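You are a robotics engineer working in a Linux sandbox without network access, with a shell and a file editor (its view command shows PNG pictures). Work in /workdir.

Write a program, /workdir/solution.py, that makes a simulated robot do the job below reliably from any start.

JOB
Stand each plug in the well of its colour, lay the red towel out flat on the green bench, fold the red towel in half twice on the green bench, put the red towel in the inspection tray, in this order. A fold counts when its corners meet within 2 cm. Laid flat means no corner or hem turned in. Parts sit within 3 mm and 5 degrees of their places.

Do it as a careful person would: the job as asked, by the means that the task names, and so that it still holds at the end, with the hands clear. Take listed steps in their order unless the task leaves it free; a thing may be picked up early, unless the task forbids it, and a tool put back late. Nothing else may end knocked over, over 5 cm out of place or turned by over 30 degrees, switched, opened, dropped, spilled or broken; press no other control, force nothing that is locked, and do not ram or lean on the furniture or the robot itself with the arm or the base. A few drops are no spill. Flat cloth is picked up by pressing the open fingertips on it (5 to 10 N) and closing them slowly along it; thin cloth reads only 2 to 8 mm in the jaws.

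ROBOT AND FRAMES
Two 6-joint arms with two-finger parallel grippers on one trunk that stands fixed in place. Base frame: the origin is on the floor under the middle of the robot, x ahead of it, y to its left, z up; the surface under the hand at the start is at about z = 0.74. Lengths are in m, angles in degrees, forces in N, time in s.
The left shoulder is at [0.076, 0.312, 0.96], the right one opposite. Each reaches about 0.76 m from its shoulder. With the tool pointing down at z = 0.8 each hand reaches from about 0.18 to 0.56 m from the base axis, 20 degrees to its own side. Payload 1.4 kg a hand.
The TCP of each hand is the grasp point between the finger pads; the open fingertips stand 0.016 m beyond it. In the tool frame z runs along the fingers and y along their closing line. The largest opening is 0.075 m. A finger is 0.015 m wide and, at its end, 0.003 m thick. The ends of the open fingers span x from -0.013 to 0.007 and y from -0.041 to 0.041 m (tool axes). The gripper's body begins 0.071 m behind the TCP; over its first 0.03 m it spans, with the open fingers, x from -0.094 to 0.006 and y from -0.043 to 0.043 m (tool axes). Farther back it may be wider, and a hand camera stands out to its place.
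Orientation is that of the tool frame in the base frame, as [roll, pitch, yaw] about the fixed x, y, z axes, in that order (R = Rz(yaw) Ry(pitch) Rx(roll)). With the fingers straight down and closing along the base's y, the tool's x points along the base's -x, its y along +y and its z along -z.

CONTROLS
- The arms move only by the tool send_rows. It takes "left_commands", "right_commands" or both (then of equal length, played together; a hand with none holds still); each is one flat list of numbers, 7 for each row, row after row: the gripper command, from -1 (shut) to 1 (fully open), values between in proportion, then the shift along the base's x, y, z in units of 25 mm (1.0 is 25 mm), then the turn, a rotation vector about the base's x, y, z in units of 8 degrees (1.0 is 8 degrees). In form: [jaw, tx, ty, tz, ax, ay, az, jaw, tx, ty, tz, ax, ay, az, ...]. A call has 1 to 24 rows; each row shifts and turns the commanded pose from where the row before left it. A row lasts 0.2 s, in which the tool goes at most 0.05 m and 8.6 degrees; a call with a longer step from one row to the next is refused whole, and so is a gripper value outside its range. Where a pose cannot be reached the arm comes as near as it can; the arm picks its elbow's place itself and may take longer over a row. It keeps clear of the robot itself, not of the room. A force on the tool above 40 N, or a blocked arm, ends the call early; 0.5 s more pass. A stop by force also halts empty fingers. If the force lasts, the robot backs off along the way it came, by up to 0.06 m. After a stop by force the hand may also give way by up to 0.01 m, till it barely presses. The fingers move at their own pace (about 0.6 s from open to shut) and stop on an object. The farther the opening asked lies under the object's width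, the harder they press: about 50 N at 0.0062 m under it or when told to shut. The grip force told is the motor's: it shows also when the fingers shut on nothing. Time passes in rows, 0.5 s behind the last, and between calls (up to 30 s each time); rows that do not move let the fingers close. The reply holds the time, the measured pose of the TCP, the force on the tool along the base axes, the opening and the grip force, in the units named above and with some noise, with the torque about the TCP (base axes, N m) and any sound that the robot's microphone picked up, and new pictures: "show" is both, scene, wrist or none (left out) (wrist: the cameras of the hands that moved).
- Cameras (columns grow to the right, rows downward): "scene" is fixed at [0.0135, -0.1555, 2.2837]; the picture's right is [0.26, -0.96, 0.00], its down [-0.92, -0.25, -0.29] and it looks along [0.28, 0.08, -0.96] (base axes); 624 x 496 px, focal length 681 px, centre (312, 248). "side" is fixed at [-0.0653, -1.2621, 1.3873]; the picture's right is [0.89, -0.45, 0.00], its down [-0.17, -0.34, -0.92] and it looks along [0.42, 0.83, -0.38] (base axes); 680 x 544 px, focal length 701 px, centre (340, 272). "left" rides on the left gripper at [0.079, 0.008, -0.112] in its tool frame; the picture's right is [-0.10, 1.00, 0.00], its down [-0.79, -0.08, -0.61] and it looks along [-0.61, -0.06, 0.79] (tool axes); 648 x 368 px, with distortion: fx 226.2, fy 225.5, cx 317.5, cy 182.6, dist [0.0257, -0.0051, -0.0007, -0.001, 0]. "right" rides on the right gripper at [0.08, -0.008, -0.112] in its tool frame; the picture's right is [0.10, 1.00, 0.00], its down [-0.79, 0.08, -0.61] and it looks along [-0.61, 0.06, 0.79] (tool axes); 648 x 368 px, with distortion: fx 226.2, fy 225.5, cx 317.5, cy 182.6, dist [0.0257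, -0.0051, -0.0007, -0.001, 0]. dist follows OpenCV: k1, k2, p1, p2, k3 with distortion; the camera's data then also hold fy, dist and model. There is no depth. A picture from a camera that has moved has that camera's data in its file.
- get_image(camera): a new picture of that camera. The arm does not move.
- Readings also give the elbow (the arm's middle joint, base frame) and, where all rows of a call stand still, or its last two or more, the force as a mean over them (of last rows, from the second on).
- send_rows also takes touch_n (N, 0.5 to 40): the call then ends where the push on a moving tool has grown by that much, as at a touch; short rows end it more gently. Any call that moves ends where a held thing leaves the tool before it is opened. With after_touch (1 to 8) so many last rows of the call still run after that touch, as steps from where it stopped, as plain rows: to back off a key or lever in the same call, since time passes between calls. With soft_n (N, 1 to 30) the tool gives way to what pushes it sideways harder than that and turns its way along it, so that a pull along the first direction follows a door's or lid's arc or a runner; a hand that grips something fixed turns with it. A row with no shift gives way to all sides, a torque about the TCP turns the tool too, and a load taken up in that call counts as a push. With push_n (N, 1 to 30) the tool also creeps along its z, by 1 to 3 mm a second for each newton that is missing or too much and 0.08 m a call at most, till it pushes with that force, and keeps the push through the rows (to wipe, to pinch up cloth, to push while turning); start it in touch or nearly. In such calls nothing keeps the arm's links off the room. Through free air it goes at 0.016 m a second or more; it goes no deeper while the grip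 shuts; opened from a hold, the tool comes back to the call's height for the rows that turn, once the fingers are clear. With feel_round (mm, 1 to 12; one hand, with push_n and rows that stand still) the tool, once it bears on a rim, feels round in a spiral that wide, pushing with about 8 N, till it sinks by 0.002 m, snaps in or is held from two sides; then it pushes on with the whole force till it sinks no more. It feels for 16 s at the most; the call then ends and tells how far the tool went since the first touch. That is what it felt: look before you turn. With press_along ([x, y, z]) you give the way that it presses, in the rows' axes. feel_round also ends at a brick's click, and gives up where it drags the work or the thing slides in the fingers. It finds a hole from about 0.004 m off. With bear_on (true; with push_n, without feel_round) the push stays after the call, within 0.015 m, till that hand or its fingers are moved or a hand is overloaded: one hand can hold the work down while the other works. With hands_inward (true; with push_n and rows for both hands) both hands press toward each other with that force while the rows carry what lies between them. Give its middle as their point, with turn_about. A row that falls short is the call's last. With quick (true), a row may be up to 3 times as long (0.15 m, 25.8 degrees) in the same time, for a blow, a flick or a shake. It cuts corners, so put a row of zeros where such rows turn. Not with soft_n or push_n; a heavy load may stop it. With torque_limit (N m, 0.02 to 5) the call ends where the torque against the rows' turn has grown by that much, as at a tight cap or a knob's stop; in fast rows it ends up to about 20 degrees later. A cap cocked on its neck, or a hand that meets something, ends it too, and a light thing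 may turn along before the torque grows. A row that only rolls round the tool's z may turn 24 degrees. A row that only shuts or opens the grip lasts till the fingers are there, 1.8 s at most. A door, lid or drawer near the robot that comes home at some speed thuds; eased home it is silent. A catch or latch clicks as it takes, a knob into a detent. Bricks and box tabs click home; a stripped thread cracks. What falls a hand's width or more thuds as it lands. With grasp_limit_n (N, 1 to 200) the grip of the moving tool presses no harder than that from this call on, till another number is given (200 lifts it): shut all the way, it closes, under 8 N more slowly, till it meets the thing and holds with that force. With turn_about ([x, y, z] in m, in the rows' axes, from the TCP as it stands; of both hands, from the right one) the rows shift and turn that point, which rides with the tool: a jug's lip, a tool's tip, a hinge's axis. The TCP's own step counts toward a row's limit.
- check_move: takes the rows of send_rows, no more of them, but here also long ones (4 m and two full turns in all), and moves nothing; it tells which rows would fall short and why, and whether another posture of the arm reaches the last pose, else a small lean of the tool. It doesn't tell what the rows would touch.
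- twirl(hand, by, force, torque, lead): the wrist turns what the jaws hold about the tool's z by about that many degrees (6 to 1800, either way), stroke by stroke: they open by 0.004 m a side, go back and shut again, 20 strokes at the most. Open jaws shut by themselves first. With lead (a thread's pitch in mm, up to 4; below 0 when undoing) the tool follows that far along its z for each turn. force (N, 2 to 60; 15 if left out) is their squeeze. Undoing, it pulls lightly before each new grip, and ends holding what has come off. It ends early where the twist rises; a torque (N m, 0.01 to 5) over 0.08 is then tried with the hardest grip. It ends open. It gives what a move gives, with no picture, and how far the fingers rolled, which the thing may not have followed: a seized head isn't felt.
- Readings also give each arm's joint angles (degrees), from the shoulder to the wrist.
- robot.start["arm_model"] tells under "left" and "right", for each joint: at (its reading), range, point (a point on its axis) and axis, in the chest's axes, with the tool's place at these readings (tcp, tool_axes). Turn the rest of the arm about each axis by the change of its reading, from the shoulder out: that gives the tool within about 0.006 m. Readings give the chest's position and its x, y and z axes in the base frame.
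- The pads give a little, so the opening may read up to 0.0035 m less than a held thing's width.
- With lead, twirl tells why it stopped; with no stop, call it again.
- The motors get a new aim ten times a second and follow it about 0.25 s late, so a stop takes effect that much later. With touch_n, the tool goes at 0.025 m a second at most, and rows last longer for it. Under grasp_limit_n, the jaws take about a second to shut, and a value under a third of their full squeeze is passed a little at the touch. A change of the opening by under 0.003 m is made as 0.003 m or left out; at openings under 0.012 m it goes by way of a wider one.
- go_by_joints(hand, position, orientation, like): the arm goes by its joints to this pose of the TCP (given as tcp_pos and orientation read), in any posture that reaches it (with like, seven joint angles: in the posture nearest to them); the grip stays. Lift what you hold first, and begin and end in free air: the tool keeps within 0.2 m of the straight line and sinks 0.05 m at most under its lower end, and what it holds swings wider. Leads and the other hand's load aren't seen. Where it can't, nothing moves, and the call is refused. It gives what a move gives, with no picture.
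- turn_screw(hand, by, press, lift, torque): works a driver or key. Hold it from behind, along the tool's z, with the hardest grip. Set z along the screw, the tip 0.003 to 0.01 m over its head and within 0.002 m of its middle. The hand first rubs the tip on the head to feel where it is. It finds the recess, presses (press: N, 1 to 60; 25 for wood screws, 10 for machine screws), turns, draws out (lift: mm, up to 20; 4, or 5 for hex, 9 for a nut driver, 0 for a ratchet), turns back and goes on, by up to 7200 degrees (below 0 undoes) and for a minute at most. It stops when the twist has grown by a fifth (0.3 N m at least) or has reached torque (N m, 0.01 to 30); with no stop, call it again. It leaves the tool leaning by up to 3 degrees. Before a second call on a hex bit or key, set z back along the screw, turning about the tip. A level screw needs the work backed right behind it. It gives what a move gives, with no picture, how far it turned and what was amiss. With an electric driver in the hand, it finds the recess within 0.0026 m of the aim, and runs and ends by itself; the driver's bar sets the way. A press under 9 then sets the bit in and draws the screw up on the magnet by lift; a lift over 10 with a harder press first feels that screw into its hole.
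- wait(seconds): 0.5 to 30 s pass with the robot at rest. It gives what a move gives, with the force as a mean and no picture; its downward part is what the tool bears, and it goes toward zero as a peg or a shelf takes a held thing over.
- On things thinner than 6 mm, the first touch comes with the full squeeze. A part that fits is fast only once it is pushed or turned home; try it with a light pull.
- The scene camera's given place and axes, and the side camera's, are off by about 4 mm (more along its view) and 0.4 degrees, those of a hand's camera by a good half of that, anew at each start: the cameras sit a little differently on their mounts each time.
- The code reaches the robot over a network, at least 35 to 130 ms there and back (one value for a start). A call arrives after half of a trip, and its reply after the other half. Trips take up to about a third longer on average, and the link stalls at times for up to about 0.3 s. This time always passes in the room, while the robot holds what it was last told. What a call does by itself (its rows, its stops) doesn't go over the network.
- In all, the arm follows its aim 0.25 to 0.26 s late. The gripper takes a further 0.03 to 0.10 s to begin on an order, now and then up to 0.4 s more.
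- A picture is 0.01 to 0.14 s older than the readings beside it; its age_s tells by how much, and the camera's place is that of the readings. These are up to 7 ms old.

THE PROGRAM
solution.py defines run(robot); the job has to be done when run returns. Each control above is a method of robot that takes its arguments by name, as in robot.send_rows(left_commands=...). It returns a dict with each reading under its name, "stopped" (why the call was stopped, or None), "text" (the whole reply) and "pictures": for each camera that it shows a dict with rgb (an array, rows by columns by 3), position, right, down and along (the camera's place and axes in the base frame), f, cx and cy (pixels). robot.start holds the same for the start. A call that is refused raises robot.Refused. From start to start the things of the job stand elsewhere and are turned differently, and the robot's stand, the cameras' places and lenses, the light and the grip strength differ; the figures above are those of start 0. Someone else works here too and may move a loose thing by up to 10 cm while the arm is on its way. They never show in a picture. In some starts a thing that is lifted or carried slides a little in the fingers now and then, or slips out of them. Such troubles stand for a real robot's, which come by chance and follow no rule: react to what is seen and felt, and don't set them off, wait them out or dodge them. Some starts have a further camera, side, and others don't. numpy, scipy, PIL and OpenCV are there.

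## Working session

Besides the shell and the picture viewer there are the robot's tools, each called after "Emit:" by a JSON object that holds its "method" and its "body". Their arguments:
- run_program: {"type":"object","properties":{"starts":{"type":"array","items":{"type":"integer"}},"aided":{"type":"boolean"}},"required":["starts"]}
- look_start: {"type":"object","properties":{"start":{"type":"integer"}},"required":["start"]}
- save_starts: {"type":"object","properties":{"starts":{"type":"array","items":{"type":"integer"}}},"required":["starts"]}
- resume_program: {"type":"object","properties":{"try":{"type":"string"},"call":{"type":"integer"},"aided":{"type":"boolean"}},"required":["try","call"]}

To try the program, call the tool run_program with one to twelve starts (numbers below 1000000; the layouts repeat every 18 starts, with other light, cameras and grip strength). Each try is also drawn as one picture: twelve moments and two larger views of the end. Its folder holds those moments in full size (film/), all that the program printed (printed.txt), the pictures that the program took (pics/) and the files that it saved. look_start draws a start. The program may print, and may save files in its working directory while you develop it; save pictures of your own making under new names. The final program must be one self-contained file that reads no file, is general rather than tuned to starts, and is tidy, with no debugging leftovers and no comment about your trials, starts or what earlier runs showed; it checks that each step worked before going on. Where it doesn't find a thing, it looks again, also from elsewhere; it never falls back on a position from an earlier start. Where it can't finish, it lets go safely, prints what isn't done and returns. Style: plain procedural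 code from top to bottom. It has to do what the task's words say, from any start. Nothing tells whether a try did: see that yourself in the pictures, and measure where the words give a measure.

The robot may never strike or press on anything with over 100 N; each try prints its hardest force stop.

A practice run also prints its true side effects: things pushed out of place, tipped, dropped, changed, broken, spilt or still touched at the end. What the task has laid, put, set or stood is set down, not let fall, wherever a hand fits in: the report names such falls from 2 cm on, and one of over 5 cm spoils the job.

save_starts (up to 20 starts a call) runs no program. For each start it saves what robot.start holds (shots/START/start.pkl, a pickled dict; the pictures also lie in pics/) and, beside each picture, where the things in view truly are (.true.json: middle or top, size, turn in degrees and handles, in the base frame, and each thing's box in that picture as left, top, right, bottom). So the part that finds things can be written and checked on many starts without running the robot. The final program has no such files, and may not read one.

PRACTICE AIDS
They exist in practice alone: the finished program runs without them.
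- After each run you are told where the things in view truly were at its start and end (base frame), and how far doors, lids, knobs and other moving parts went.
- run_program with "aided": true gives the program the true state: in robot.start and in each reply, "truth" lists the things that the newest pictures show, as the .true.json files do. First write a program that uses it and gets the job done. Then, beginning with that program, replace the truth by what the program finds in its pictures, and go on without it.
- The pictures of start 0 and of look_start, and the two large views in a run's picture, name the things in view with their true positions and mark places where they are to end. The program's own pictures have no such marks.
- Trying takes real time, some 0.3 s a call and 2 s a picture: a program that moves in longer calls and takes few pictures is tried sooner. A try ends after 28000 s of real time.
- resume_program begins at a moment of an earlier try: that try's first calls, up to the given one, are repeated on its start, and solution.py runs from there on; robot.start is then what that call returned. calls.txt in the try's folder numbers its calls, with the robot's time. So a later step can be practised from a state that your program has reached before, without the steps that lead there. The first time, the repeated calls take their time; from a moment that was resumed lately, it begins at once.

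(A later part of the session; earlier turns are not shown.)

```bash
cd /workdir; cat src/76_fold.py; cat dev/all_body.py; cat dev/devtools.py
```

```text
# ---------------------------------------------------------------- folding the towel and putting it away

# For each fold and for the way into the tray: how wide the jaws begin, where they stop, and from what width on they are jammed.
PLEATS = (Record(opening=0.030, shut=0.0015, jammed=0.0065, inset=0.014, shift=0.002),
          Record(opening=0.054, shut=0.0035, jammed=0.0065, inset=0.015, shift=0.001),
          Record(opening=0.044, shut=0.0030, jammed=0.0120, inset=0.008))
LAY_TILT = np.radians(46)
SLACK = 0.008


def pleat_holds(job, around, hand, point, closing, opening):
    """Ways to pinch up a pleat across a line through a point, with all leans that will do."""
    spot = Record(point=point, closing=heading(closing), opening=opening, cost=0.0)
    return [hold for lean in (0, 12, 22, 30, 38, 46, 54) for hold in pinch_holds(job, around, hand, [spot], [lean])]


def hold_pose(hold):
    return ground_place(hold.point, hold.axes), hold.axes


def carry_keys(holds, way, stops, tilt):
    """Keys that lift a pleat to the first stop's height, turn it square to a way, and lead its middle through the stops.
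    The fingers tilt to point back along the way. Two hands leave some slack between them."""
    turned = rotation(EZ * wrapped(2 * (heading(way) - holds[0].closing)) / 2)
    tips = [hold_pose(hold)[0] + TIP * hold.axes[:, 2] for hold in holds]
    middle, keys = np.mean(tips, 0), {}
    for hold, point in zip(holds, tips):
        aside = at_height(point - middle - SLACK / 2 * unit(point - middle), 0.0)
        keys[hold.hand] = [(at_height(middle + aside, height), hold.axes) for height in (0.04, stops[0][2])]
        keys[hold.hand] += [(stop + turned @ aside, rotation(np.cross(EZ, way) * tilt) @ turned @ hold.axes) for stop in stops]
    return keys


def best_carry(job, choices, way, stops, tilt=0.0):
    """The best plan to lead a pleat through stops, from choices of holds for one hand or for both; or None."""
    plans = []
    for holds in choices:
        keys = carry_keys(holds, way, stops, tilt)
        strain = sum(ramp(reach(job, hand, point - TIP * axes[:, 2], axes), 6, -30) for hand in keys for point, axes in keys[hand][1::2])
        balls = [arm_balls(job, hold.hand, motor_joints(job, hold.hand, *hold_pose(hold)), hold.opening) for hold in holds]
        gap = arm_gap(*balls) if len(balls) == 2 else 1.0
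        if gap > 0.008:
            plans.append(Record(cost=sum(hold.cost for hold in holds) + 6 * strain + 4 * ramp(gap, 0.025, 0.008),
                                holds=holds, way=way, keys=keys, starts={hold.hand: hold_pose(hold) for hold in holds}))
    for plan in sorted(plans, key=lambda plan: plan.cost)[:40]:
        plan.paths = tip_paths(job, plan.keys, plan.starts)
        if plan.paths:
            return plan
    return None


def take_pleats(job, towel, plan, pleat, creep=np.zeros(3)):
    """Pinch up the pleats of a plan gently, which keeps their layers in place. A flat-topped pleat jams the jaws:
    it is then smoothed out and taken a little to one side. True if the pleats are held."""
    poses = approach(job, towel, plan.starts, pleat.opening)
    if not poses:
        return False
    for aside in (0.0, 0.004, -0.004, 0.008, -0.002):
        press(job, {hand: (place + aside * plan.way, axes) for hand, (place, axes) in poses.items()}, FIRM_PUSH)
        rub(job, poses, pleat.shut, creep)
        side_shot(job, True); towel_truth(job, "pleat")  #DEV
        if pleat is not PLEATS[1] or (job.reply["right_grip_width"] < pleat.jammed and job.reply["right_grip_force"] < 18):
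            return True
        rub(job, poses, pleat.opening, creep)
    return False


def pursue(job, paths, **options):
    """Lead hands along paths. A pleat that settles in the jaws stops the call as if it were lost; go on from there."""
    for _ in range(5):
        if move(job, paths, **options) or "left the tool" not in job.reply["stopped"]:
            return
        done = np.argmin(np.sum([[length(place - pose(job, hand)[0]) for place, _ in paths[hand]] for hand in paths], 0))
        paths = {hand: path[done:] for hand, path in paths.items()}


def carry(job, plan):
    """Lift the pleats that the hands hold, lead them along a plan's paths and let go."""
    hands, across = list(plan.paths), np.cross(EZ, direction(plan.holds[0].closing))
    offsets = {hand: (pose(job, hand)[0] - plan.starts[hand][0]) @ across * across for hand in hands}
    heights = np.array([place[2] + TIP * axes[2, 2] for place, axes in plan.paths[hands[0]]])
    top = np.flatnonzero(heights > heights.max() - 0.002)[-1] + 1
    for part, rest in ((slice(top), 5), (slice(top, None), 1)):
        pursue(job, {hand: [(place + offsets[hand], axes) for place, axes in plan.paths[hand][part]] for hand in hands}, speed=0.08, rest=rest)
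        [state(job, hand, "  carried", tip(job, hand), np.degrees(np.arcsin(pose(job, hand)[1][:, 2] @ plan.way))) for hand in hands]  #DEV
        side_shot(job, True); towel_truth(job, "carried")  #DEV
    set_jaws(job, hands, 0.016, rows=2)
    ends = {hand: pose(job, hand) for hand in hands}
    move(job, {hand: [(place + 0.02 * plan.way + up * EZ, axes) for up in (0.012, 0.07)] for hand, (place, axes) in ends.items()}, speed=0.06)


def fold_sides(towel, folds):
    """The two sides whose middles the next fold joins, the left one first."""
    sides = sides_of(towel)
    first = 1 if folds == 0 or sides[1].span + sides[3].span > sides[0].span + sides[2].span else 0
    return sorted(sides[first::2], key=lambda side: side.inward[1])


def plan_fold(job, towel, folds):
    """Both hands lift the towel by the line of the fold, so that it hangs in half, and lay it down toward the robot."""
    around, pleat, sides = surroundings(job), PLEATS[folds], fold_sides(towel, folds)
    ahead = unit(np.cross(sides[0].tip - sides[1].tip, EZ))
    choices = itertools.product(*(pleat_holds(job, around, hand, side.tip + pleat.inset * side.inward + pleat.shift * ahead, ahead, pleat.opening)
                                  for hand, side in zip(HANDS, sides)))
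    end = np.array([max(between_arms(job)[0] + 0.255, -0.29), towel_home(job)[1], 0.0])
    depth = (TOWEL_SIDE - pleat.opening) / 2 + 0.012
    stops = ((0.24, depth + 0.03), (0.235, depth + 0.008), (0.17, depth - 0.022), (0.07, 0.05), (0.035, 0.016), (0.0, 0.012))
    return best_carry(job, choices, -EX, [at_height(end + to_go * EX, height) for to_go, height in stops], LAY_TILT)


def plan_turn(job, towel):
    """Plan to turn the half towel so that its long sides lie to the left and the right, with the hems at the right."""
    ends = fold_sides(towel, 0)
    points = {hand: end.tip + 0.06 * end.inward for hand, end in zip(HANDS, ends)}
    square, middle = wrapped(np.pi / 2 - heading(ends[0].tip - ends[1].tip)), (ends[0].tip + ends[1].tip) / 2
    plans = (plan_slide(job, points, middle, [(towel_home(job) - 0.01 * EX, square - turn)]) for turn in np.radians([90, 75, 60]))
    return next(filter(None, plans), None)


def plan_entry(job, towel):
    """Plan to bring the folded towel beside the tray, with its last fold, the near side, toward that."""
    near, _, far, _ = sides_of(towel)
    way = rotation(EZ * job.rack[2]) @ -EY
    entry = in_rack(job.rack, [TRAY_AHEAD, TRAY_HALF + 0.07, 0.0]) - TOWEL_SIDE / 4 * way
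    middle, turn = (near.tip + far.tip) / 2, wrapped(heading(-way) - heading(near.inward))
    plans = [plan_slide(job, {hand: middle}, middle, [(entry - 0.03 * way, turn), (entry, turn)]) for hand in HANDS]
    return min(filter(None, plans), key=lambda plan: plan.cost, default=None)


def plan_tray(job, towel):
    """One hand takes the folded edge that faces the tray, and draws the towel in over the rim."""
    around, pleat, side = surroundings(job), PLEATS[2], sides_of(towel)[1]
    way, depth = rotation(EZ * job.rack[2]) @ -EY, 2 * (towel.middle - side.tip) @ side.inward
    end = in_rack(job.rack, [TRAY_AHEAD, 0.0, 0.0]) + (depth / 2 - 0.022) * way
    stops = [at_height(end - back * way, z) for back, z in ((0.22, 0.07), (0.10, 0.07), (0.03, 0.045), (0.0, 0.028), (0.0, 0.018))]
    choices = [[hold] for hand in HANDS for hold in pleat_holds(job, around, hand, side.tip + pleat.inset * side.inward, side.inward, pleat.opening)]
    return best_carry(job, choices, way, stops)


def is_in_tray(job, towel):
    local = (towel.outline - in_rack(job.rack, [TRAY_AHEAD, 0.0, 0.0])) @ rotation(EZ * job.rack[2])
    return np.abs(local).max() < TRAY_HALF + 0.004


def fold(job, towel, folds):
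    plan = plan_fold(job, towel, folds)
    note("FOLD", folds, plan and (plan.cost, [(h.point, round(np.degrees(wrapped(h.yaw))), round(np.degrees(np.arccos(min(1, -h.axes[2, 2]))))) for h in plan.holds]))  #DEV
    if plan is None:
        raise Trouble("the towel cannot be folded where it lies")
    if not take_pleats(job, towel, plan, PLEATS[folds]):
        return False
    carry(job, plan)
    return True


def draw_into_tray(job, towel):
    plan = plan_tray(job, towel)
    if plan is None:
        raise Trouble("the towel cannot be drawn into the tray from where it lies")
    if not take_pleats(job, towel, plan, PLEATS[2], 0.5 * sides_of(towel)[1].inward):
        return False
    carry(job, plan)
    return True


def fold_and_put_away(job, first=0):
    """From flat, go through the steps for as long as the towel keeps the shape that it should have. True if it ends in the tray."""
    steps = [(0, lambda towel: fold(job, towel, 0)),
             (1, lambda towel: slide(job, towel, plan_turn(job, towel))),
             (1, lambda towel: fold(job, towel, 1)),
             (2, lambda towel: slide(job, towel, plan_entry(job, towel))),
             (2, lambda towel: draw_into_tray(job, towel))]
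    for index, (folds, step) in list(enumerate(steps))[first:DEV.last]:
        for _ in range(3):
            towel = find_towel(job)
            checkpoint(job, "f%d" % index)  #DEV
            if not has_shape(towel, folds) and not DEV.force:
                return False
            done = step(towel)
            let_go(job)
            if done:
                break
        else:
            return False
    towel = find_towel(job)
    checkpoint(job, "end")  #DEV
    return has_shape(towel, 2) and is_in_tray(job, towel)
def run(robot):
    job=new_job(Spy(robot))
    survey(job)
    for h in HANDS: calibrate(job,h)
    checkpoint(job,'cal')
    try: seat_plugs(job)
    except Trouble as e: print('TROUBLE',e)
    look_at_bench(job)
    checkpoint(job,'plugs')
    spread_loop(job,3,True)


import pickle, os, sys, time
DEV = Record(n=0, notes=None, truth=None, truth0=None, calls=0, force=False, last=None, side=False, t0=time.time())
def note(*a):
    if DEV.notes is None:
        DEV.notes = open('notes.txt', 'w') if os.path.exists('calls.txt') or '/runs/' in os.getcwd() else sys.stdout
    with np.printoptions(precision=3, suppress=True, linewidth=200):
        print('[%d]' % DEV.calls, *[round(float(x), 4) if isinstance(x, (float, np.floating)) else x for x in a], file=DEV.notes, flush=True)
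def dev_view(job, name, view, picture):
    if '/runs/' not in os.getcwd(): return
    DEV.n += 1
    os.makedirs('v', exist_ok=True)
    d = {k: v for k, v in vars(view).items() if k not in ('rgb', 'soft', 'light', 'bench', 'wood', 'red', 'hidden', 'shades')}
    d['png'] = cv2.imencode('.png', np.asarray(picture['rgb'])[..., ::-1])[1]
    d['hid'] = cv2.imencode('.png', (view.hidden > 0.5).astype(np.uint8))[1]; d.pop('gripper', None); d.update(rack=job.rack, leaflet=job.leaflet and vars(job.leaflet), truth0=DEV.truth0)
    d.update(truth=DEV.truth, origin=job.origin, frame=job.frame, calls=DEV.calls, name=name)
    pickle.dump(d, open('v/%03d_%s.pkl' % (DEV.n, name), 'wb'))
    view.tag = DEV.n
class Spy:
    def __init__(s, robot):
        s._r = robot; s.start = robot.start; s.Refused = robot.Refused; DEV.truth = DEV.truth0 = robot.start.get('truth')
    def __getattr__(s, name):
        f = getattr(s._r, name)
        def g(**kw):
            DEV.calls += 1
            r = f(**kw)
            if r.get('pictures'): DEV.truth = r.get('truth')
            if r.get('stopped') and 'touch' not in r['stopped']: note('STOP', r['stopped'][:110])
            for k in r:
                if 'sound' in k or 'heard' in k: note('SOUND', k, r[k])
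            return r
        return g
def true_thing(job, name):
    found = [t for t in DEV.truth or [] if t['name'] == name]
    return found[-1] if found else None
def true_frame(truth, frame):
    b = [t for t in truth if t['name'] == 'green bench' and 'top' in t][0]
    yaw = heading(frame[:, 0]); y = np.radians(b['yaw']); y += np.round((yaw - y) / (np.pi / 2)) * np.pi / 2
    return np.array(b['top']), rotation(EZ * y)
def to_bench(job, p):
    o, f = true_frame(DEV.truth0, job.frame) if DEV.truth0 else (job.origin, job.frame)
    return (np.asarray(p, float) - o) @ f
def checkpoint(job, name):
    note('CHECKPOINT', name, 'call', DEV.calls, 'clock', job.reply.get('clock'))
    pickle.dump(({k: v for k, v in vars(job).items() if k not in ('robot', 'reply')}, DEV.calls), open('state_%s.pkl' % name, 'wb'))
def restore(robot, path):
    d, DEV.calls = pickle.load(open(path, 'rb'))
    job = Record(robot=robot, **d)
    job.reply = robot.wait(seconds=0.5); DEV.calls = int(open('/workdir/dev/call%d.txt' % start_number()).read())
    for h in HANDS:
        if job.reply[h + '_grip_width'] > 0.015: job.arms[h].opening = job.reply[h + '_grip_width']; job.arms[h].least_width = -1.0
    return job
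def state(job, h, tag='', *more):
    r = job.reply; note(tag, h, pose(job, h)[0], 'F', r[h + '_force'], 'w', r[h + '_grip_width'], r[h + '_grip_force'], (r['stopped'] or '')[:16], *more)
def true_plug(job, colour):
    t = true_thing(job, colour + ' setting plug')
    return t and (to_bench(job, t['centre']), t['tilt'])
def check_plug(job, colour, fit, foot=None):
    t = true_plug(job, colour)
    note('  plug', colour, fit and round(float(fit.score), 2), fit and t and (fit.foot + 0.028 * fit.up - t[0]) * 1000, t, fit and np.degrees(np.arccos(fit.up[2])), '' if foot is None else (fit.foot - foot) * 1000)
def check_held(job, hand, colour, view, grip, fit):
    t = true_plug(job, colour)
    note('  held', colour, 'w', job.reply[hand + '_grip_width'], round(float(fit.score), 2), t and ((view.tool[0] + view.tool[1] @ grip + 0.028 * EZ - t[0]) * 1000, (fit.foot + 0.028 * EZ - t[0]) * 1000, t[1]), 'drift', drift(job, hand, view) * 1000)
def towel_truth(job, tag=''):
    t = true_thing(job, 'red towel')
    if not t: return None
    C = to_bench(job, t['own_corners'])
    note('TOWEL', tag, C.ravel(), 'open', t['lies_open'], 'top', round(t['top_z'] - 0.74, 3), 'gaps', np.array([length(a - b) for a, b in itertools.combinations(C, 2)]).round(3) * 1000)
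    return C
def side_shot(job, must=False):
    if not DEV.truth0: return
    if 'side' in job.robot.start['pictures'] or DEV.side: job.robot.get_image(camera='side')
    elif must: job.robot.get_image(camera='scene')
def start_number():
    import re
    return int(re.findall(r'start(\d+)', os.getcwd())[-1])
```

```bash
cd /workdir; cat src/00_head.py src/40_motion.py
```

```text
"""Stand six plugs in their wells, then flatten a towel, fold it twice and lay it in the tray.

All places are kept in the bench frame: origin in the middle of the bench top, x away from
the robot, y to its left, z up. Lengths are in m.
"""
import itertools
from types import SimpleNamespace as Record

import cv2
import numpy as np
from scipy import ndimage
from scipy.optimize import least_squares

EX, EY, EZ = np.eye(3)
HANDS = ("left", "right")

# The things of the job.
BENCH_Z = 0.74
BENCH_HALF = np.array([0.3497, 0.4593])
BENCH_BEVEL = 0.0012
RACK_TOP = 0.024
RACK_HALF = np.array([0.0385, 0.1203])
WELLS_MIDDLE = np.array([0.0078, 0.0019, 0.0])
WELL_PITCH = 0.040
WELL_FLOOR = 0.008
TRAY_FLOOR = 0.004
TRAY_AHEAD = 0.161
TRAY_HALF = 0.119
COLOURS = ("white", "yellow", "orange", "green", "blue", "black")
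FOOT_RADIUS = {colour: 0.009 + 0.0015 * i for i, colour in enumerate(COLOURS)}
FOOT_TOP = 0.020
PLUG_TOP = 0.056
PLUG_ROW = ([-0.012, -0.112, 0.0], [0.012, 0.112, WELL_FLOOR + PLUG_TOP])
HANDLE_RADIUS = 0.0072
LYING_HEIGHT = 0.0095
LYING_TILT = dict(zip(COLOURS, np.radians([93, 96, 97, 100, 100, 94])))
TOWEL_SIDE = 0.352

# The robot.
ARM_BASE = {"left": np.array([0.06, 0.3, 0.96]), "right": np.array([0.06, -0.3, 0.96])}
SHOULDER_OUT, UPPER_ARM, FOREARM, WRIST = 0.02, 0.264, 0.2523, 0.074
FOREARM_BEND = np.radians(13.76)
TCP_FROM_WRIST = np.array([0.044, 0.0, 0.1665])
JOINT_RANGE = np.radians([[-148, 148], [-88, 118], [22, 175], [-88, 88], [-88, 88], [-118, 118]])
SLAB = ([-0.10, -0.43, 0.797], [0.16, 0.43, 0.86])
POST = ([-0.14, -0.05, 0.0], [-0.02, 0.05, 2.0])
FULL_OPEN = 0.075
TIP = 0.016

# Handling the plugs.
GRIP_HEIGHT = 0.045
PLUG_OPENING = 0.030
CARRY_RISE = 0.09
RELAY_COST = 3.0
HOLDS = list(itertools.product(HANDS, (0, 12, 24, 36, 46, 54, 60, -15, -30, -42, -48)))
TOUCH = 12.0

# Handling the towel.
CLOTH_LEAST = 0.0007
LONGEST_HANG = 0.47
LIGHT_PUSH, FIRM_PUSH = 4.0, 8.0
SLIDE_OPENING = 0.070

# The map of the bench: x down the rows, y along the columns.
CELL = 0.002
MAP_HALF = BENCH_HALF + 0.10


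class Trouble(Exception):
    """A step of the job could not be done."""


class Slipped(Exception):
    """A hand has lost what it held."""


# ---------------------------------------------------------------- moving

def finger_corners(opening, side):
    """Corners of a hull round one finger, in the tool frame."""
    levels = ((TIP, -0.010, 0.003), (-0.064, -0.094, 0.027))
    return np.array([[x, side * (opening / 2 + y), z] for z, back, thick in levels
                     for x in (back, 0.006) for y in (0.0, thick)])


def arm_balls(job, hand, q, opening=FULL_OPEN):
    """Middles and radii of balls that cover the hand and the arm, in the bench frame."""
    place, axes, (shoulder, elbow, wrist, cuff) = chain(hand, q)
    half = opening / 2
    tool = np.array([[-0.002, side * (half + 0.002), 0.008, 0.009] for side in (-1, 1)]
                    + [[-0.018, side * (half + 0.006), -0.022, 0.022] for side in (-1, 1)]
                    + [[x, side * (half + 0.010), -0.056, 0.020] for side in (-1, 1) for x in (-0.008, -0.044, -0.078)]
                    + [[-0.044, 0, -0.085, 0.056], [-0.044, 0, -0.140, 0.036], [0.030, 0, -0.125, 0.020],
                       [0.085, 0, -0.117, 0.028]])
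    motor = cuff + 0.055 * unit(np.cross(cuff - wrist, np.cross(EZ, direction(q[0]))))
    links = [motor, cuff, (cuff + wrist) / 2, *np.linspace(wrist, elbow, 6), *np.linspace(elbow, shoulder, 5)[1:]]
    middles = np.vstack([place + tool[:, :3] @ axes.T, links])
    return (middles - job.origin) @ job.frame, np.r_[tool[:, 3], 0.04, 0.045, 0.06, [0.045] * 5, 0.06, [0.045] * 4]


def arm_mask(job, view, hand):
    """The pixels of a view that an arm may cover."""
    mask = np.zeros(view.light.shape, np.uint8)
    for middle, radius in zip(*arm_balls(job, hand, read_joints(job, hand), job.reply[hand + "_grip_width"])):
        depth = (middle - view.place) @ view.axes[:, 2]
        if depth > 0.4 * length(middle - view.place):
            size = view.focal[0] * (1.15 * radius + 0.015) * length(middle - view.place) / depth ** 2
            cv2.circle(mask, tuple(np.round(project(view, middle)).astype(int).tolist()), int(size), 1, -1)
    return mask > 0


def stand_mask(job, view):
    """The pixels of a view that the slab under the arms covers."""
    return shape_mask(view, (np.array(list(itertools.product(*np.transpose(SLAB)))) - job.origin) @ job.frame)


def box_distance(points, low, high):
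    return length(np.maximum(np.maximum(low - points, points - high), 0))


def leaflet_distance(job, points):
    if job.leaflet is None:
        return np.ones(np.shape(points)[:-1])
    local = (points - job.leaflet.foot) @ job.leaflet.axes
    return box_distance(local, [0, -job.leaflet.half, -0.2], [0.3, job.leaflet.half, 0.315])


def fixed_distance(job, points):
    """Distance of points from the robot's own stand, from the leaflet and from the row of plugs once it is complete."""
    in_base = points @ job.frame.T + job.origin
    distances = [box_distance(in_base, *SLAB), box_distance(in_base, *POST), leaflet_distance(job, points)]
    if len(job.seated) == len(COLOURS):
        distances.append(box_distance((points - in_rack(job.rack, WELLS_MIDDLE)) @ rotation(EZ * job.rack[2]), *PLUG_ROW))
    return np.min(distances, 0)


def arm_gap(balls, others):
    return (length(balls[0][:, None] - others[0]) - balls[1][:, None] - others[1]).min()


def room(job, hand, q, opening=FULL_OPEN, other=None):
    """Least gap between this arm and the stand, the leaflet and the other arm."""
    middles, radii = arm_balls(job, hand, q, opening)
    gap = (fixed_distance(job, middles) - radii)[:-2].min()
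    return gap if other is None else min(gap, arm_gap((middles, radii), other))


def other_hand(hand):
    return HANDS[1 - HANDS.index(hand)]


def is_holding(job, hand):
    return job.arms[hand].least_width > 0


def other_balls(job, hand):
    return arm_balls(job, other_hand(hand), read_joints(job, other_hand(hand)))


def send(job, rows, **options):
    """Play rows (by hand) in calls of 24 at most, until one is stopped."""
    count = len(next(iter(rows.values())))
    show = options.pop("show", None)
    for first in range(0, count, 24):
        commands = {hand + "_commands": np.ravel(steps[first:first + 24]).tolist() for hand, steps in rows.items()}
        last = {"show": show} if show and first + 24 >= count else {}
        job.reply = job.robot.send_rows(**commands, **options, **last)
        for hand in HANDS:
            if job.reply[hand + "_grip_width"] < job.arms[hand].least_width:
                job.arms[hand].least_width = -1.0
                raise Slipped("it slipped out of the %s hand" % hand)
        if job.reply["stopped"]:
            return False
    return True


def jaw(job, hand):
    return float(np.clip(2 * job.arms[hand].opening / FULL_OPEN - 1, -1, 1))


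def follow(job, paths, speed=0.15, rest=0, **options):
    """Lead hands through poses of the motors (base frame) in straight lines, in step with each other."""
    rows = {hand: [] for hand in paths}
    here = {hand: read_pose(job.reply, hand) for hand in paths}
    for goals in zip(*paths.values()):
        goals = dict(zip(paths, goals))
        steps = {hand: np.r_[(goals[hand][0] - here[hand][0]) / 0.025,
                             np.degrees(rotation_vector(goals[hand][1] @ here[hand][1].T)) / 8] for hand in paths}
        count = max(1, *(int(np.ceil(max(length(step[:3]) / (8 * speed), length(step[3:]) / min(1.0, 8 * speed))))
                         for step in steps.values()))
        for hand in paths:
            rows[hand] += [[jaw(job, hand), *steps[hand] / count]] * count
        here = goals
    for hand in paths:
        rows[hand] += [[jaw(job, hand), 0, 0, 0, 0, 0, 0]] * rest
    return send(job, rows, **options)


def move(job, paths, **options):
    """Lead hands through true poses (bench frame) in straight lines."""
    return follow(job, {hand: [chain(hand, motor_joints(job, hand, np.asarray(place, float), axes))[:2]
                               for place, axes in path] for hand, path in paths.items()}, **options)


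def shift(job, hand, by, **options):
    place, axes = read_pose(job.reply, hand)
    return follow(job, {hand: [(place + job.frame @ by, axes)]}, **options)


def set_jaws(job, hands, opening, rows=1, **options):
    """Open or shut the jaws of one hand or of several, over so many rows."""
    steps = {}
    for hand in [hands] if isinstance(hands, str) else hands:
        before = 2 * job.reply[hand + "_grip_width"] / FULL_OPEN - 1
        job.arms[hand].opening, job.arms[hand].least_width = opening, -1.0
        steps[hand] = [[value, 0, 0, 0, 0, 0, 0] for value in np.linspace(min(before, 1), jaw(job, hand), rows + 1)[1:]]
    return send(job, steps, **options)


def joint_path(job, hand, goal, height):
    """Joint angles from here to the goal with the fingertips at least so high, clear of everything; or None."""
    here, other = read_joints(job, hand), other_balls(job, hand)
    opening = job.reply[hand + "_grip_width"]

    def raised(q, by):
        place, axes, _ = chain(hand, q)
        return joints_for(hand, place + by * EZ, axes)

    def tip_height(q):
        return chain(hand, q)[0][2] - TIP - job.origin[2]

    wanted = min(0.015, room(job, hand, here, opening, other) - 0.003, room(job, hand, goal, opening, other) - 0.003)
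    lowest = min(height, tip_height(here), tip_height(goal)) - 0.01
    folded = lambda q: np.r_[q[0], FOLDED[1:5], q[5]]
    for stops in ([], [raised((here + goal) / 2, 0.05)], [raised(here, 0.06), raised(goal, 0.06)],
                  [raised(here, 0.14), raised(goal, 0.14)], [folded((here + goal) / 2)], [folded(here), folded(goal)]):
        stops = [here, *stops, goal]
        path = []
        for a, b in zip(stops, stops[1:]):
            turn = np.degrees(max(np.abs(b - a).max(), length(rotation_vector(chain(hand, b)[1] @ chain(hand, a)[1].T))))
            path += list(np.linspace(a, b, 2 + int(max(turn / 7.5, length(chain(hand, b)[0] - chain(hand, a)[0]) / 0.036)))[1:])
        if all(slack(q) > min(0, slack(here)) and tip_height(q) > lowest and room(job, hand, q, opening, other) > wanted
               for q in path):
            return path
    return None


def swing(job, hand, goal, height=0.10, beside=False, **options):
    """Go through free air to these joint angles. The other arm makes way, unless this one is to work beside it."""
    path = joint_path(job, hand, goal, height)
    tight = path is None or min(arm_gap(arm_balls(job, hand, q), other_balls(job, hand)) for q in path) < 0.05
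    if tight and not beside and not is_holding(job, other_hand(hand)):
        park(job, other_hand(hand), away=True)
        path = joint_path(job, hand, goal, height)
    if path is None:
        raise Trouble("the %s arm has no clear way" % hand)
    return follow(job, {hand: [chain(hand, q)[:2] for q in path]}, **{"speed": 0.22, **options})


def travel(job, hand, place, axes, height=0.10, beside=False, **options):
    """Go to a pose by way of free air: up, across and down."""
    here, held = pose(job, hand)
    if here[2] - TIP < height - 0.01:
        move(job, {hand: [(at_height(here, height + TIP), held)]})
    if place[2] - TIP >= height - 0.01:
        return swing(job, hand, motor_joints(job, hand, place, axes), height, beside, **options)
    swing(job, hand, motor_joints(job, hand, at_height(place, height + TIP), axes), height, beside)
    return move(job, {hand: [(place, axes)]}, **options)


FOLDED = np.radians([0, -28, 118, 82, 0, 0])


def covered_share(job, hand, q, points):
    """The share of these points that the arm would hide from the scene camera."""
    middles, radii = arm_balls(job, hand, q)
    sights = unit(points - job.scene.place)
    off = length(np.cross(sights[:, None], middles - job.scene.place))
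    return np.mean(np.any(off < 1.15 * radii + 0.02, 1))


def park(job, hand, keep_in_view=None, away=False):
    """Fold the arm out of the way of the other one, or out of the scene camera's sight of some points."""
    here = read_joints(job, hand)
    if keep_in_view is not None and covered_share(job, hand, here, keep_in_view) == 0:
        return
    outward = 1 if hand == "left" else -1
    choices = [np.r_[np.radians(turn) * outward, FOLDED[1:]] for turn in ([75] if away else range(-60, 136, 15))]
    cost = lambda q: abs(q[0] - here[0]) + (0 if away else 300 * covered_share(job, hand, q, keep_in_view))
    place, axes = pose(job, hand)
    if place[2] < 0.10:
        move(job, {hand: [(at_height(place, 0.11), axes)]})
    for q in sorted(choices, key=cost):
        if np.abs(q - here).max() < 0.05:
            return
        path = joint_path(job, hand, q, 0.10)
        if path is not None:
            follow(job, {hand: [chain(hand, step)[:2] for step in path]}, speed=0.22)
            return
```

```bash
cd /workdir; cat src/70_cloth_moves.py src/72_outline.py
```

```text
# ---------------------------------------------------------------- handling cloth

def wrapped(angle):
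    return (angle + np.pi) % (2 * np.pi) - np.pi


def tip(job, hand):
    place, axes = pose(job, hand)
    return place + TIP * axes[:, 2]


def tool_yaw(axes):
    return heading(axes[:, 1]) - np.pi / 2


def ground_place(point, axes):
    """Where the TCP is when the lowest part of the fingertips is at this point."""
    return point - axes @ [np.interp(axes[2, 0], [-0.15, 0.15], [0.006, -0.010]), 0, TIP]


def elbow_is_bent(q, axes):
    """A straight arm reads forces badly; the less the hand leans, the more easily it can bend the elbow by leaning."""
    return np.degrees(q[2]) > np.interp(-axes[2, 2], [0.3, 0.75, 1.0], [34, 48, 58])


def pinch_holds(job, around, hand, spots, leans=(0, 12, 24, 36, 46, 54, -15, -30)):
    """Ways for a hand to pinch cloth, the best first. Each spot gives a point, the heading that the jaws close along,
    their opening and a cost."""
    holds = []
    on_bench = [spot for spot in spots
                if np.all((np.abs(spot.point) + np.abs(direction(spot.closing)) * spot.opening / 2)[:2] < BENCH_HALF - 0.004)]
    for spot, side in itertools.product(on_bench, (-90, 90)):
        yaw, ways = spot.closing + np.radians(side), []
        for lean in leans:
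            axes = tool_axes(yaw, np.radians(lean))
            place = ground_place(spot.point + 0.003 * EZ, axes)
            cost = pose_cost(job, around, hand, place, axes) + (lean / 18) ** 2 + spot.cost
            cost += 5 * (not elbow_is_bent(motor_joints(job, hand, place + 0.03 * EZ, axes), axes))
            ways.append(Record(**{**vars(spot), "cost": cost}, hand=hand, yaw=yaw, axes=axes))
        holds.append(min(ways, key=lambda way: way.cost))
    return sorted((hold for hold in holds if hold.cost < np.inf), key=lambda hold: hold.cost)


def corner_holds(job, around, hand, corner, top_only=False):
    """Ways to pinch the very tip of a corner: one finger pins it, the other sweeps it up from the bench.
    With both fingers on the cloth, they take its top layer only."""
    spots = []
    for turn in np.radians([0, -22, 22, -45, 45]):
        closing = direction(heading(corner.inward) + turn)
        middle = 0.012 * corner.inward + 0.015 * closing if top_only else 0.023 * corner.inward + (0.007 * abs(turn) - 0.015) * closing
        spots.append(Record(point=corner.tip + middle, closing=heading(closing), opening=0.030, cost=(turn / 0.6) ** 2, corner=corner,
                            creep=0.6 * closing, dip=0.0 if top_only else 0.04))
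    return pinch_holds(job, around, hand, spots)


def press(job, poses, push):
    """Bring the fingertips of one hand or of both from close above to these poses, and press them down."""
    above = {hand: [(place + 0.02 * EZ, axes)] for hand, (place, axes) in poses.items()}
    move(job, above, speed=0.08, rest=1)
    for hand in poses:
        settle(job, hand, *above[hand][0])
    move(job, {hand: [(place + 0.001 * EZ, axes)] for hand, (place, axes) in poses.items()}, speed=0.04, touch_n=TOUCH)
    send(job, {hand: [[jaw(job, hand), 0, 0, 0, 0, 0, 0]] * 4 for hand in poses}, push_n=push, press_along=[0, 0, -1])


def rub(job, hands, opening, creep=np.zeros(3)):
    """Close or open the jaws slowly while the fingertips press on the cloth; the hand creeps with them by so much
    for each unit that they close."""
    for hand in hands:
        job.arms[hand].opening, job.arms[hand].least_width = opening, -1.0
    for _ in range(4):
        now = max(job.reply[hand + "_grip_width"] for hand in hands)
        widths = np.r_[np.arange(now, max(opening, 0.0125), 0.015 if opening > now else -0.006), [opening] * (1 if opening > now else 3)]
        rows = [[2 * width / FULL_OPEN - 1, *job.frame @ creep * -closed / 0.025, 0, 0, 0]
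                for width, closed in zip(widths[1:], np.diff(widths))]
        if send(job, {hand: rows for hand in hands}, push_n=FIRM_PUSH, press_along=[0, 0, -1]) or now < 0.0125:
            break
    [state(job, hand, "pinched", tip(job, hand)) for hand in hands]  #DEV


def rise(job, hands, by):
    move(job, {hand: [(pose(job, hand)[0] + by * EZ, pose(job, hand)[1])] for hand in hands}, speed=0.05, rest=1)


def pinch(job, hand, place, axes, creep):
    """Pinch up some cloth firmly. True if the hand has some."""
    press(job, {hand: (place, axes)}, FIRM_PUSH)
    rub(job, [hand], 0.0, creep)
    rise(job, [hand], 0.015)
    job.arms[hand].least_width = CLOTH_LEAST / 2 if job.reply[hand + "_grip_width"] > CLOTH_LEAST else -1.0
    return is_holding(job, hand)


def take_corner(job, hold, leeway=0.04):
    """Look at the place of a hold from close by, as it may have moved (by the leeway at most), and pinch it; after
    a miss, a little farther in. The hand dips so that its outer finger keeps to the bench."""
    hand, corner, offset = hold.hand, Record(**vars(hold.corner)), hold.point - hold.corner.tip
    axes = rotation(np.cross(direction(hold.closing), EZ) * hold.dip) @ hold.axes
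    for attempt, farther in enumerate((0.0, 0.003, 0.008, 0.015)):
        place = ground_place(corner.tip + offset + farther * corner.inward, axes)
        job.arms[hand].opening = hold.opening + farther / 2
        travel(job, hand, place + 0.07 * EZ, axes, height=0.06 if attempt else 0.10, rest=1)
        view = hand_view(job, hand)
        moved = corner_shift(view, corner)
        note("corner moved", moved)  #DEV
        if moved is None or length(moved) > leeway + 0.01 * (attempt > 0):
            return False
        corner.tip = corner.tip + moved
        if pinch(job, hand, place + moved - at_height(drift(job, hand, view), 0.0), axes, hold.creep):
            hold.point = corner.tip + offset + farther * corner.inward
            return True
    return False


def body_height(job, hand, q):
    """How far the arm and the hand, but for its fingers, stay above the bench."""
    middles, radii = arm_balls(job, hand, q, 0.01)
    return (middles[:, 2] - radii)[10:].min()


def eased(job, hand, point, axes):
    """The pose with the fingertips at this point, leant from these axes no more than the arm's reach asks; or None."""
    across = np.cross(direction(heading(point - arm_base(job, hand))), EZ)
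    leans = [across * lean for lean in range(-72, 125, 4)] + [job.frame[1] * lean for lean in range(4, 45, 4)]
    for lean in sorted(leans, key=length):
        leant = rotation(np.radians(lean)) @ axes
        q = motor_joints(job, hand, point - TIP * leant[:, 2], leant)
        if slack(q) > 4 and elbow_is_bent(q, leant) and room(job, hand, q, 0.01) > 0.008 and body_height(job, hand, q) > 0.012:
            return point - TIP * leant[:, 2], leant
    return None


def upright(job, hand, point, yaw=None):
    """A key for tip_paths: the fingers point down at this point, and are turned as near to a yaw as the wrist allows."""
    out = heading(point - arm_base(job, hand))
    return np.asarray(point, float), tool_axes(out if yaw is None else out + np.clip(wrapped(yaw - out), -1.9, 1.9))


def arms_meet(job, joints):
    """Whether two arms with shut jaws come too close while they go in step through these joint angles."""
    return len(joints) == 2 and any(arm_gap(*(arm_balls(job, hand, q, 0.01) for hand, q in zip(joints, qs))) < 0.003
                                    for qs in zip(*joints.values()))


def tip_paths(job, keys, starts=None):
    """Poses that lead the fingertips of hands in step and in straight lines through keys (a point and the wanted axes);
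    None if that cannot be done."""
    stops = {}
    for hand in keys:
        poses = [starts[hand] if starts else pose(job, hand)] + [eased(job, hand, *key) for key in keys[hand]]
        if any(stop is None for stop in poses):
            return None
        stops[hand] = np.array([np.r_[place + TIP * axes[:, 2], motor_joints(job, hand, place, axes)] for place, axes in poses])
    if arms_meet(job, {hand: rows[1:, 3:] for hand, rows in stops.items()}):
        return None
    spans = np.max([np.maximum(length(steps[:, :3]) / 0.029, np.abs(steps[:, 3:]).max(1) / 0.13)
                    for steps in (np.diff(rows, axis=0) for rows in stops.values())], 0)
    paths = {hand: [eased(job, hand, row[:3], true_pose(job, hand, row[3:])[1])
                    for a, b, span in zip(rows, rows[1:], spans) for row in np.linspace(a, b, 2 + int(span))[1:]]
             for hand, rows in stops.items()}
    if any(step is None for path in paths.values() for step in path):
        return None
    return None if arms_meet(job, {hand: [motor_joints(job, hand, *step) for step in paths[hand]] for hand in paths}) else paths


def lead(job, keys, **options):
    paths = tip_paths(job, keys)
    if paths is None:
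        raise Trouble("the towel cannot be led that way")
    return move(job, paths, **options)


def let_go(job, hands=HANDS):
    """Lower what the hands hold to the bench, open the jaws gently and rise clear of the cloth."""
    for hand in hands:
        if is_holding(job, hand) and tip(job, hand)[2] > 0.06:
            go_vertically(job, hand, 0.05)
    set_jaws(job, hands, 0.03, rows=3)
    for hand in hands:
        if tip(job, hand)[2] < 0.09:
            go_vertically(job, hand, 0.10)


def go_vertically(job, hand, height):
    place, axes = pose(job, hand)
    goal = at_height(tip(job, hand), height)
    move(job, tip_paths(job, {hand: [(goal, axes)]}) or {hand: [(goal - TIP * axes[:, 2], axes)]}, speed=0.08)


# ---------------------------------------------------------------- the towel's outline

def towel_in(view, z=0.004):
    """What a view shows of the towel: the places that it covers, its outline (anticlockwise), middle and area; or None."""
    red = (top_view(view, view.red, z) > 0.5) & (top_view(view, view.hidden, z) < 0.5)
    parts = blobs(grown(shrunk(grown(red, 1), 2), 1))
    if not parts or parts[0].sum() * CELL ** 2 < 0.002:
        return None
    covered = ndimage.binary_fill_holes(parts[0])
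    points = at_height(map_place(np.argwhere(covered)), 0.0)
    border = cv2.findContours(covered.astype(np.uint8), cv2.RETR_EXTERNAL, cv2.CHAIN_APPROX_NONE)[0][0][:, 0, ::-1]
    return Record(covered=covered, points=points, outline=at_height(map_place(border), 0.0),
                  middle=points.mean(0), area=len(points) * CELL ** 2)


def corner_near(towel, end):
    """A tip of the outline, the way inward from it, and the angle that the towel fills round it."""
    near = towel.points[length(towel.points - end) < 0.045]
    return Record(tip=end, inward=unit(near.mean(0) - end), angle=2 * len(near) * CELL ** 2 / 0.045 ** 2)


def outermost(towel, outward):
    out = towel.outline @ outward
    end = towel.outline[np.argmax(out)]
    return corner_near(towel, towel.outline[(out > out.max() - 0.002) & (length(towel.outline - end) < 0.01)].mean(0))


def corner_shift(view, corner):
    """How far from its known place a close view shows a corner; None if it doesn't show it."""
    steps = np.arange(-0.05, 0.05, 0.001)
    points = corner.tip + at_height(np.stack(np.meshgrid(steps, steps), -1), 0.003)
    pixels = project(view, points)
    red = shrunk((sample(view.red, pixels) > 0.35) & (sample(view.hidden, pixels) < 0.5) & in_picture(view, pixels), 1)
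    offsets = at_height(points[red] - corner.tip, 0.0)
    if len(offsets) < 100:
        return None
    out = -offsets @ corner.inward - 0.25 * np.abs(offsets @ np.cross(EZ, corner.inward))
    moved = offsets[out > out.max() - 0.002].mean(0)
    return moved - 0.001 * corner.inward if length(moved) < 0.04 else None


def outline_corners(towel):
    """The tips of the outline, anticlockwise."""
    corners = []
    for corner in sorted((outermost(towel, direction(angle)) for angle in np.radians(np.arange(0, 360, 15))), key=lambda corner: corner.angle):
        if all(length(corner.tip - other.tip) > 0.035 for other in corners):
            corners.append(corner)
    return sorted(corners, key=lambda corner: heading(corner.tip - towel.middle))


def hems(towel):
    """Pairs of tips that may be the two ends of one side of the towel, with the towel on the left of the way from
    the first to the second; the likeliest first. The far one is best: it trailed when the towel was laid out."""
    found = []
    for first, second in itertools.permutations(outline_corners(towel), 2):
        span, along = length(second.tip - first.tip), unit(second.tip - first.tip)
        beyond = np.max((towel.outline - first.tip) @ np.cross(along, EZ))
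        chord = np.linspace(first.tip, second.tip, 12)
        wavy = length(chord[:, None] - towel.outline).min(1).max()
        if 0.24 < span < 0.38 and beyond < 0.035 and wavy < 0.045:
            blunt = sum((max(np.degrees(corner.angle) - 105, 0) / 15) ** 2 + (max(75 - np.degrees(corner.angle), 0) / 30) ** 2
                        for corner in (first, second))
            short = (max(TOWEL_SIDE - 0.015 - span, 0) / 0.03) ** 2
            found.append(Record(cost=blunt + short + (max(beyond, wavy) / 0.025) ** 2 + 1.5 * (1 - along[1]), ends=(first, second)))
    return sorted(found, key=lambda hem: hem.cost)


def four_corners(towel):
    """The corners (anticlockwise) of a towel that lies about as a rectangle. Beside its tip, each has the place where
    the lines of its two sides meet."""
    middle, short, long, yaw = bounding_rectangle(towel.outline)
    offsets, lines = towel.outline - at_height(middle, 0.0), []
    for side in range(4):
        out, along = direction(yaw + side * np.pi / 2), direction(yaw + (side + 1) * np.pi / 2)
        near = (np.abs(offsets @ along) < 0.38 * (long, short)[side % 2]) & (offsets @ out > 0)
        slope, reach = np.polyfit(offsets[near] @ along, offsets[near] @ out + CELL / 2, 1) if near.sum() > 4 else (0.0, 0.0)
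        lines.append(np.r_[(out - slope * along)[:2], reach])
    corners = []
    for side in range(4):
        pair, outward = np.array([lines[side - 1], lines[side]]), direction(yaw + (side - 0.5) * np.pi / 2)
        meeting = at_height(middle + np.linalg.lstsq(pair[:, :2], pair[:, 2], rcond=None)[0], 0.0)
        corners.append(Record(tip=outermost(towel, outward).tip, inward=-outward, meeting=meeting))
    return corners


def sides_of(towel):
    """The near, right, far and left side of a towel that lies about as a rectangle: the middle, the way inward and the length."""
    corners = four_corners(towel)
    sides = [Record(tip=(a.meeting + b.meeting) / 2, inward=unit(np.cross(EZ, b.meeting - a.meeting)), span=length(b.meeting - a.meeting))
             for a, b in zip(corners, corners[1:] + corners[:1])]
    near = int(np.argmax([side.inward[0] for side in sides]))
    return sides[near:] + sides[:near]


def fills_rectangle(towel):
    _, short, long, _ = bounding_rectangle(towel.outline)
    return towel.area > 0.82 * short * long


def has_shape(towel, folds):
    """Whether the outline is that of the towel laid flat and folded in half so many times."""
    if not fills_rectangle(towel):
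        return False
    spans = np.sort([side.span for side in sides_of(towel)])
    missing = max((corner.tip - corner.meeting) @ corner.inward for corner in four_corners(towel))
    note("SHAPE", folds, round(towel.area / TOWEL_SIDE ** 2, 3), spans * 1000, missing * 1000)  #DEV
    over = spans - TOWEL_SIDE * np.where(np.arange(4) < 2 * folds, 0.5, 1.0)
    return (over.min() > -0.015 and over.max() < 0.012 + 0.004 * folds and missing < 0.0125 + 0.004 * folds
            and towel.area > (0.955 - 0.04 * folds) * TOWEL_SIDE ** 2 / 2 ** folds)


def shows_towel(view, towel):
    """Whether a hand's view shows the towel where it was."""
    near = length(map_points()[..., :2] - view.tool[0][:2]) < 0.16
    seen = near & (top_view(view, 1 - view.hidden, 0.006) > 0.99)
    wrong = seen & ((top_view(view, view.red, 0.010) > 0.3) & ~grown(towel.covered, 8)
                    | (top_view(view, view.bench) > 0.5) & shrunk(towel.covered, 6))
    note("  wrong", round(wrong.sum() * CELL ** 2 * 1e4, 1))  #DEV
    return wrong.sum() * CELL ** 2 < 0.0015


def find_towel(job):
    """The towel as the scene camera shows it, or else as a hand's camera does."""
    towel = towel_in(look_at_bench(job))
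    towel_truth(job, "look"); side_shot(job)  #DEV
    for x, y in itertools.product((-0.25, 0.0), (0.0, 0.3, -0.3)):
        point = None if towel else next(viewpoints(job, np.array([x, y, 0.0])), None)
        if point:
            travel(job, point.hand, point.place, point.axes, rest=1)
            towel = towel_in(scene_view(job)) or towel_in(hand_view(job, point.hand))
    if towel is None:
        raise Trouble("the towel was not found")
    return towel
```

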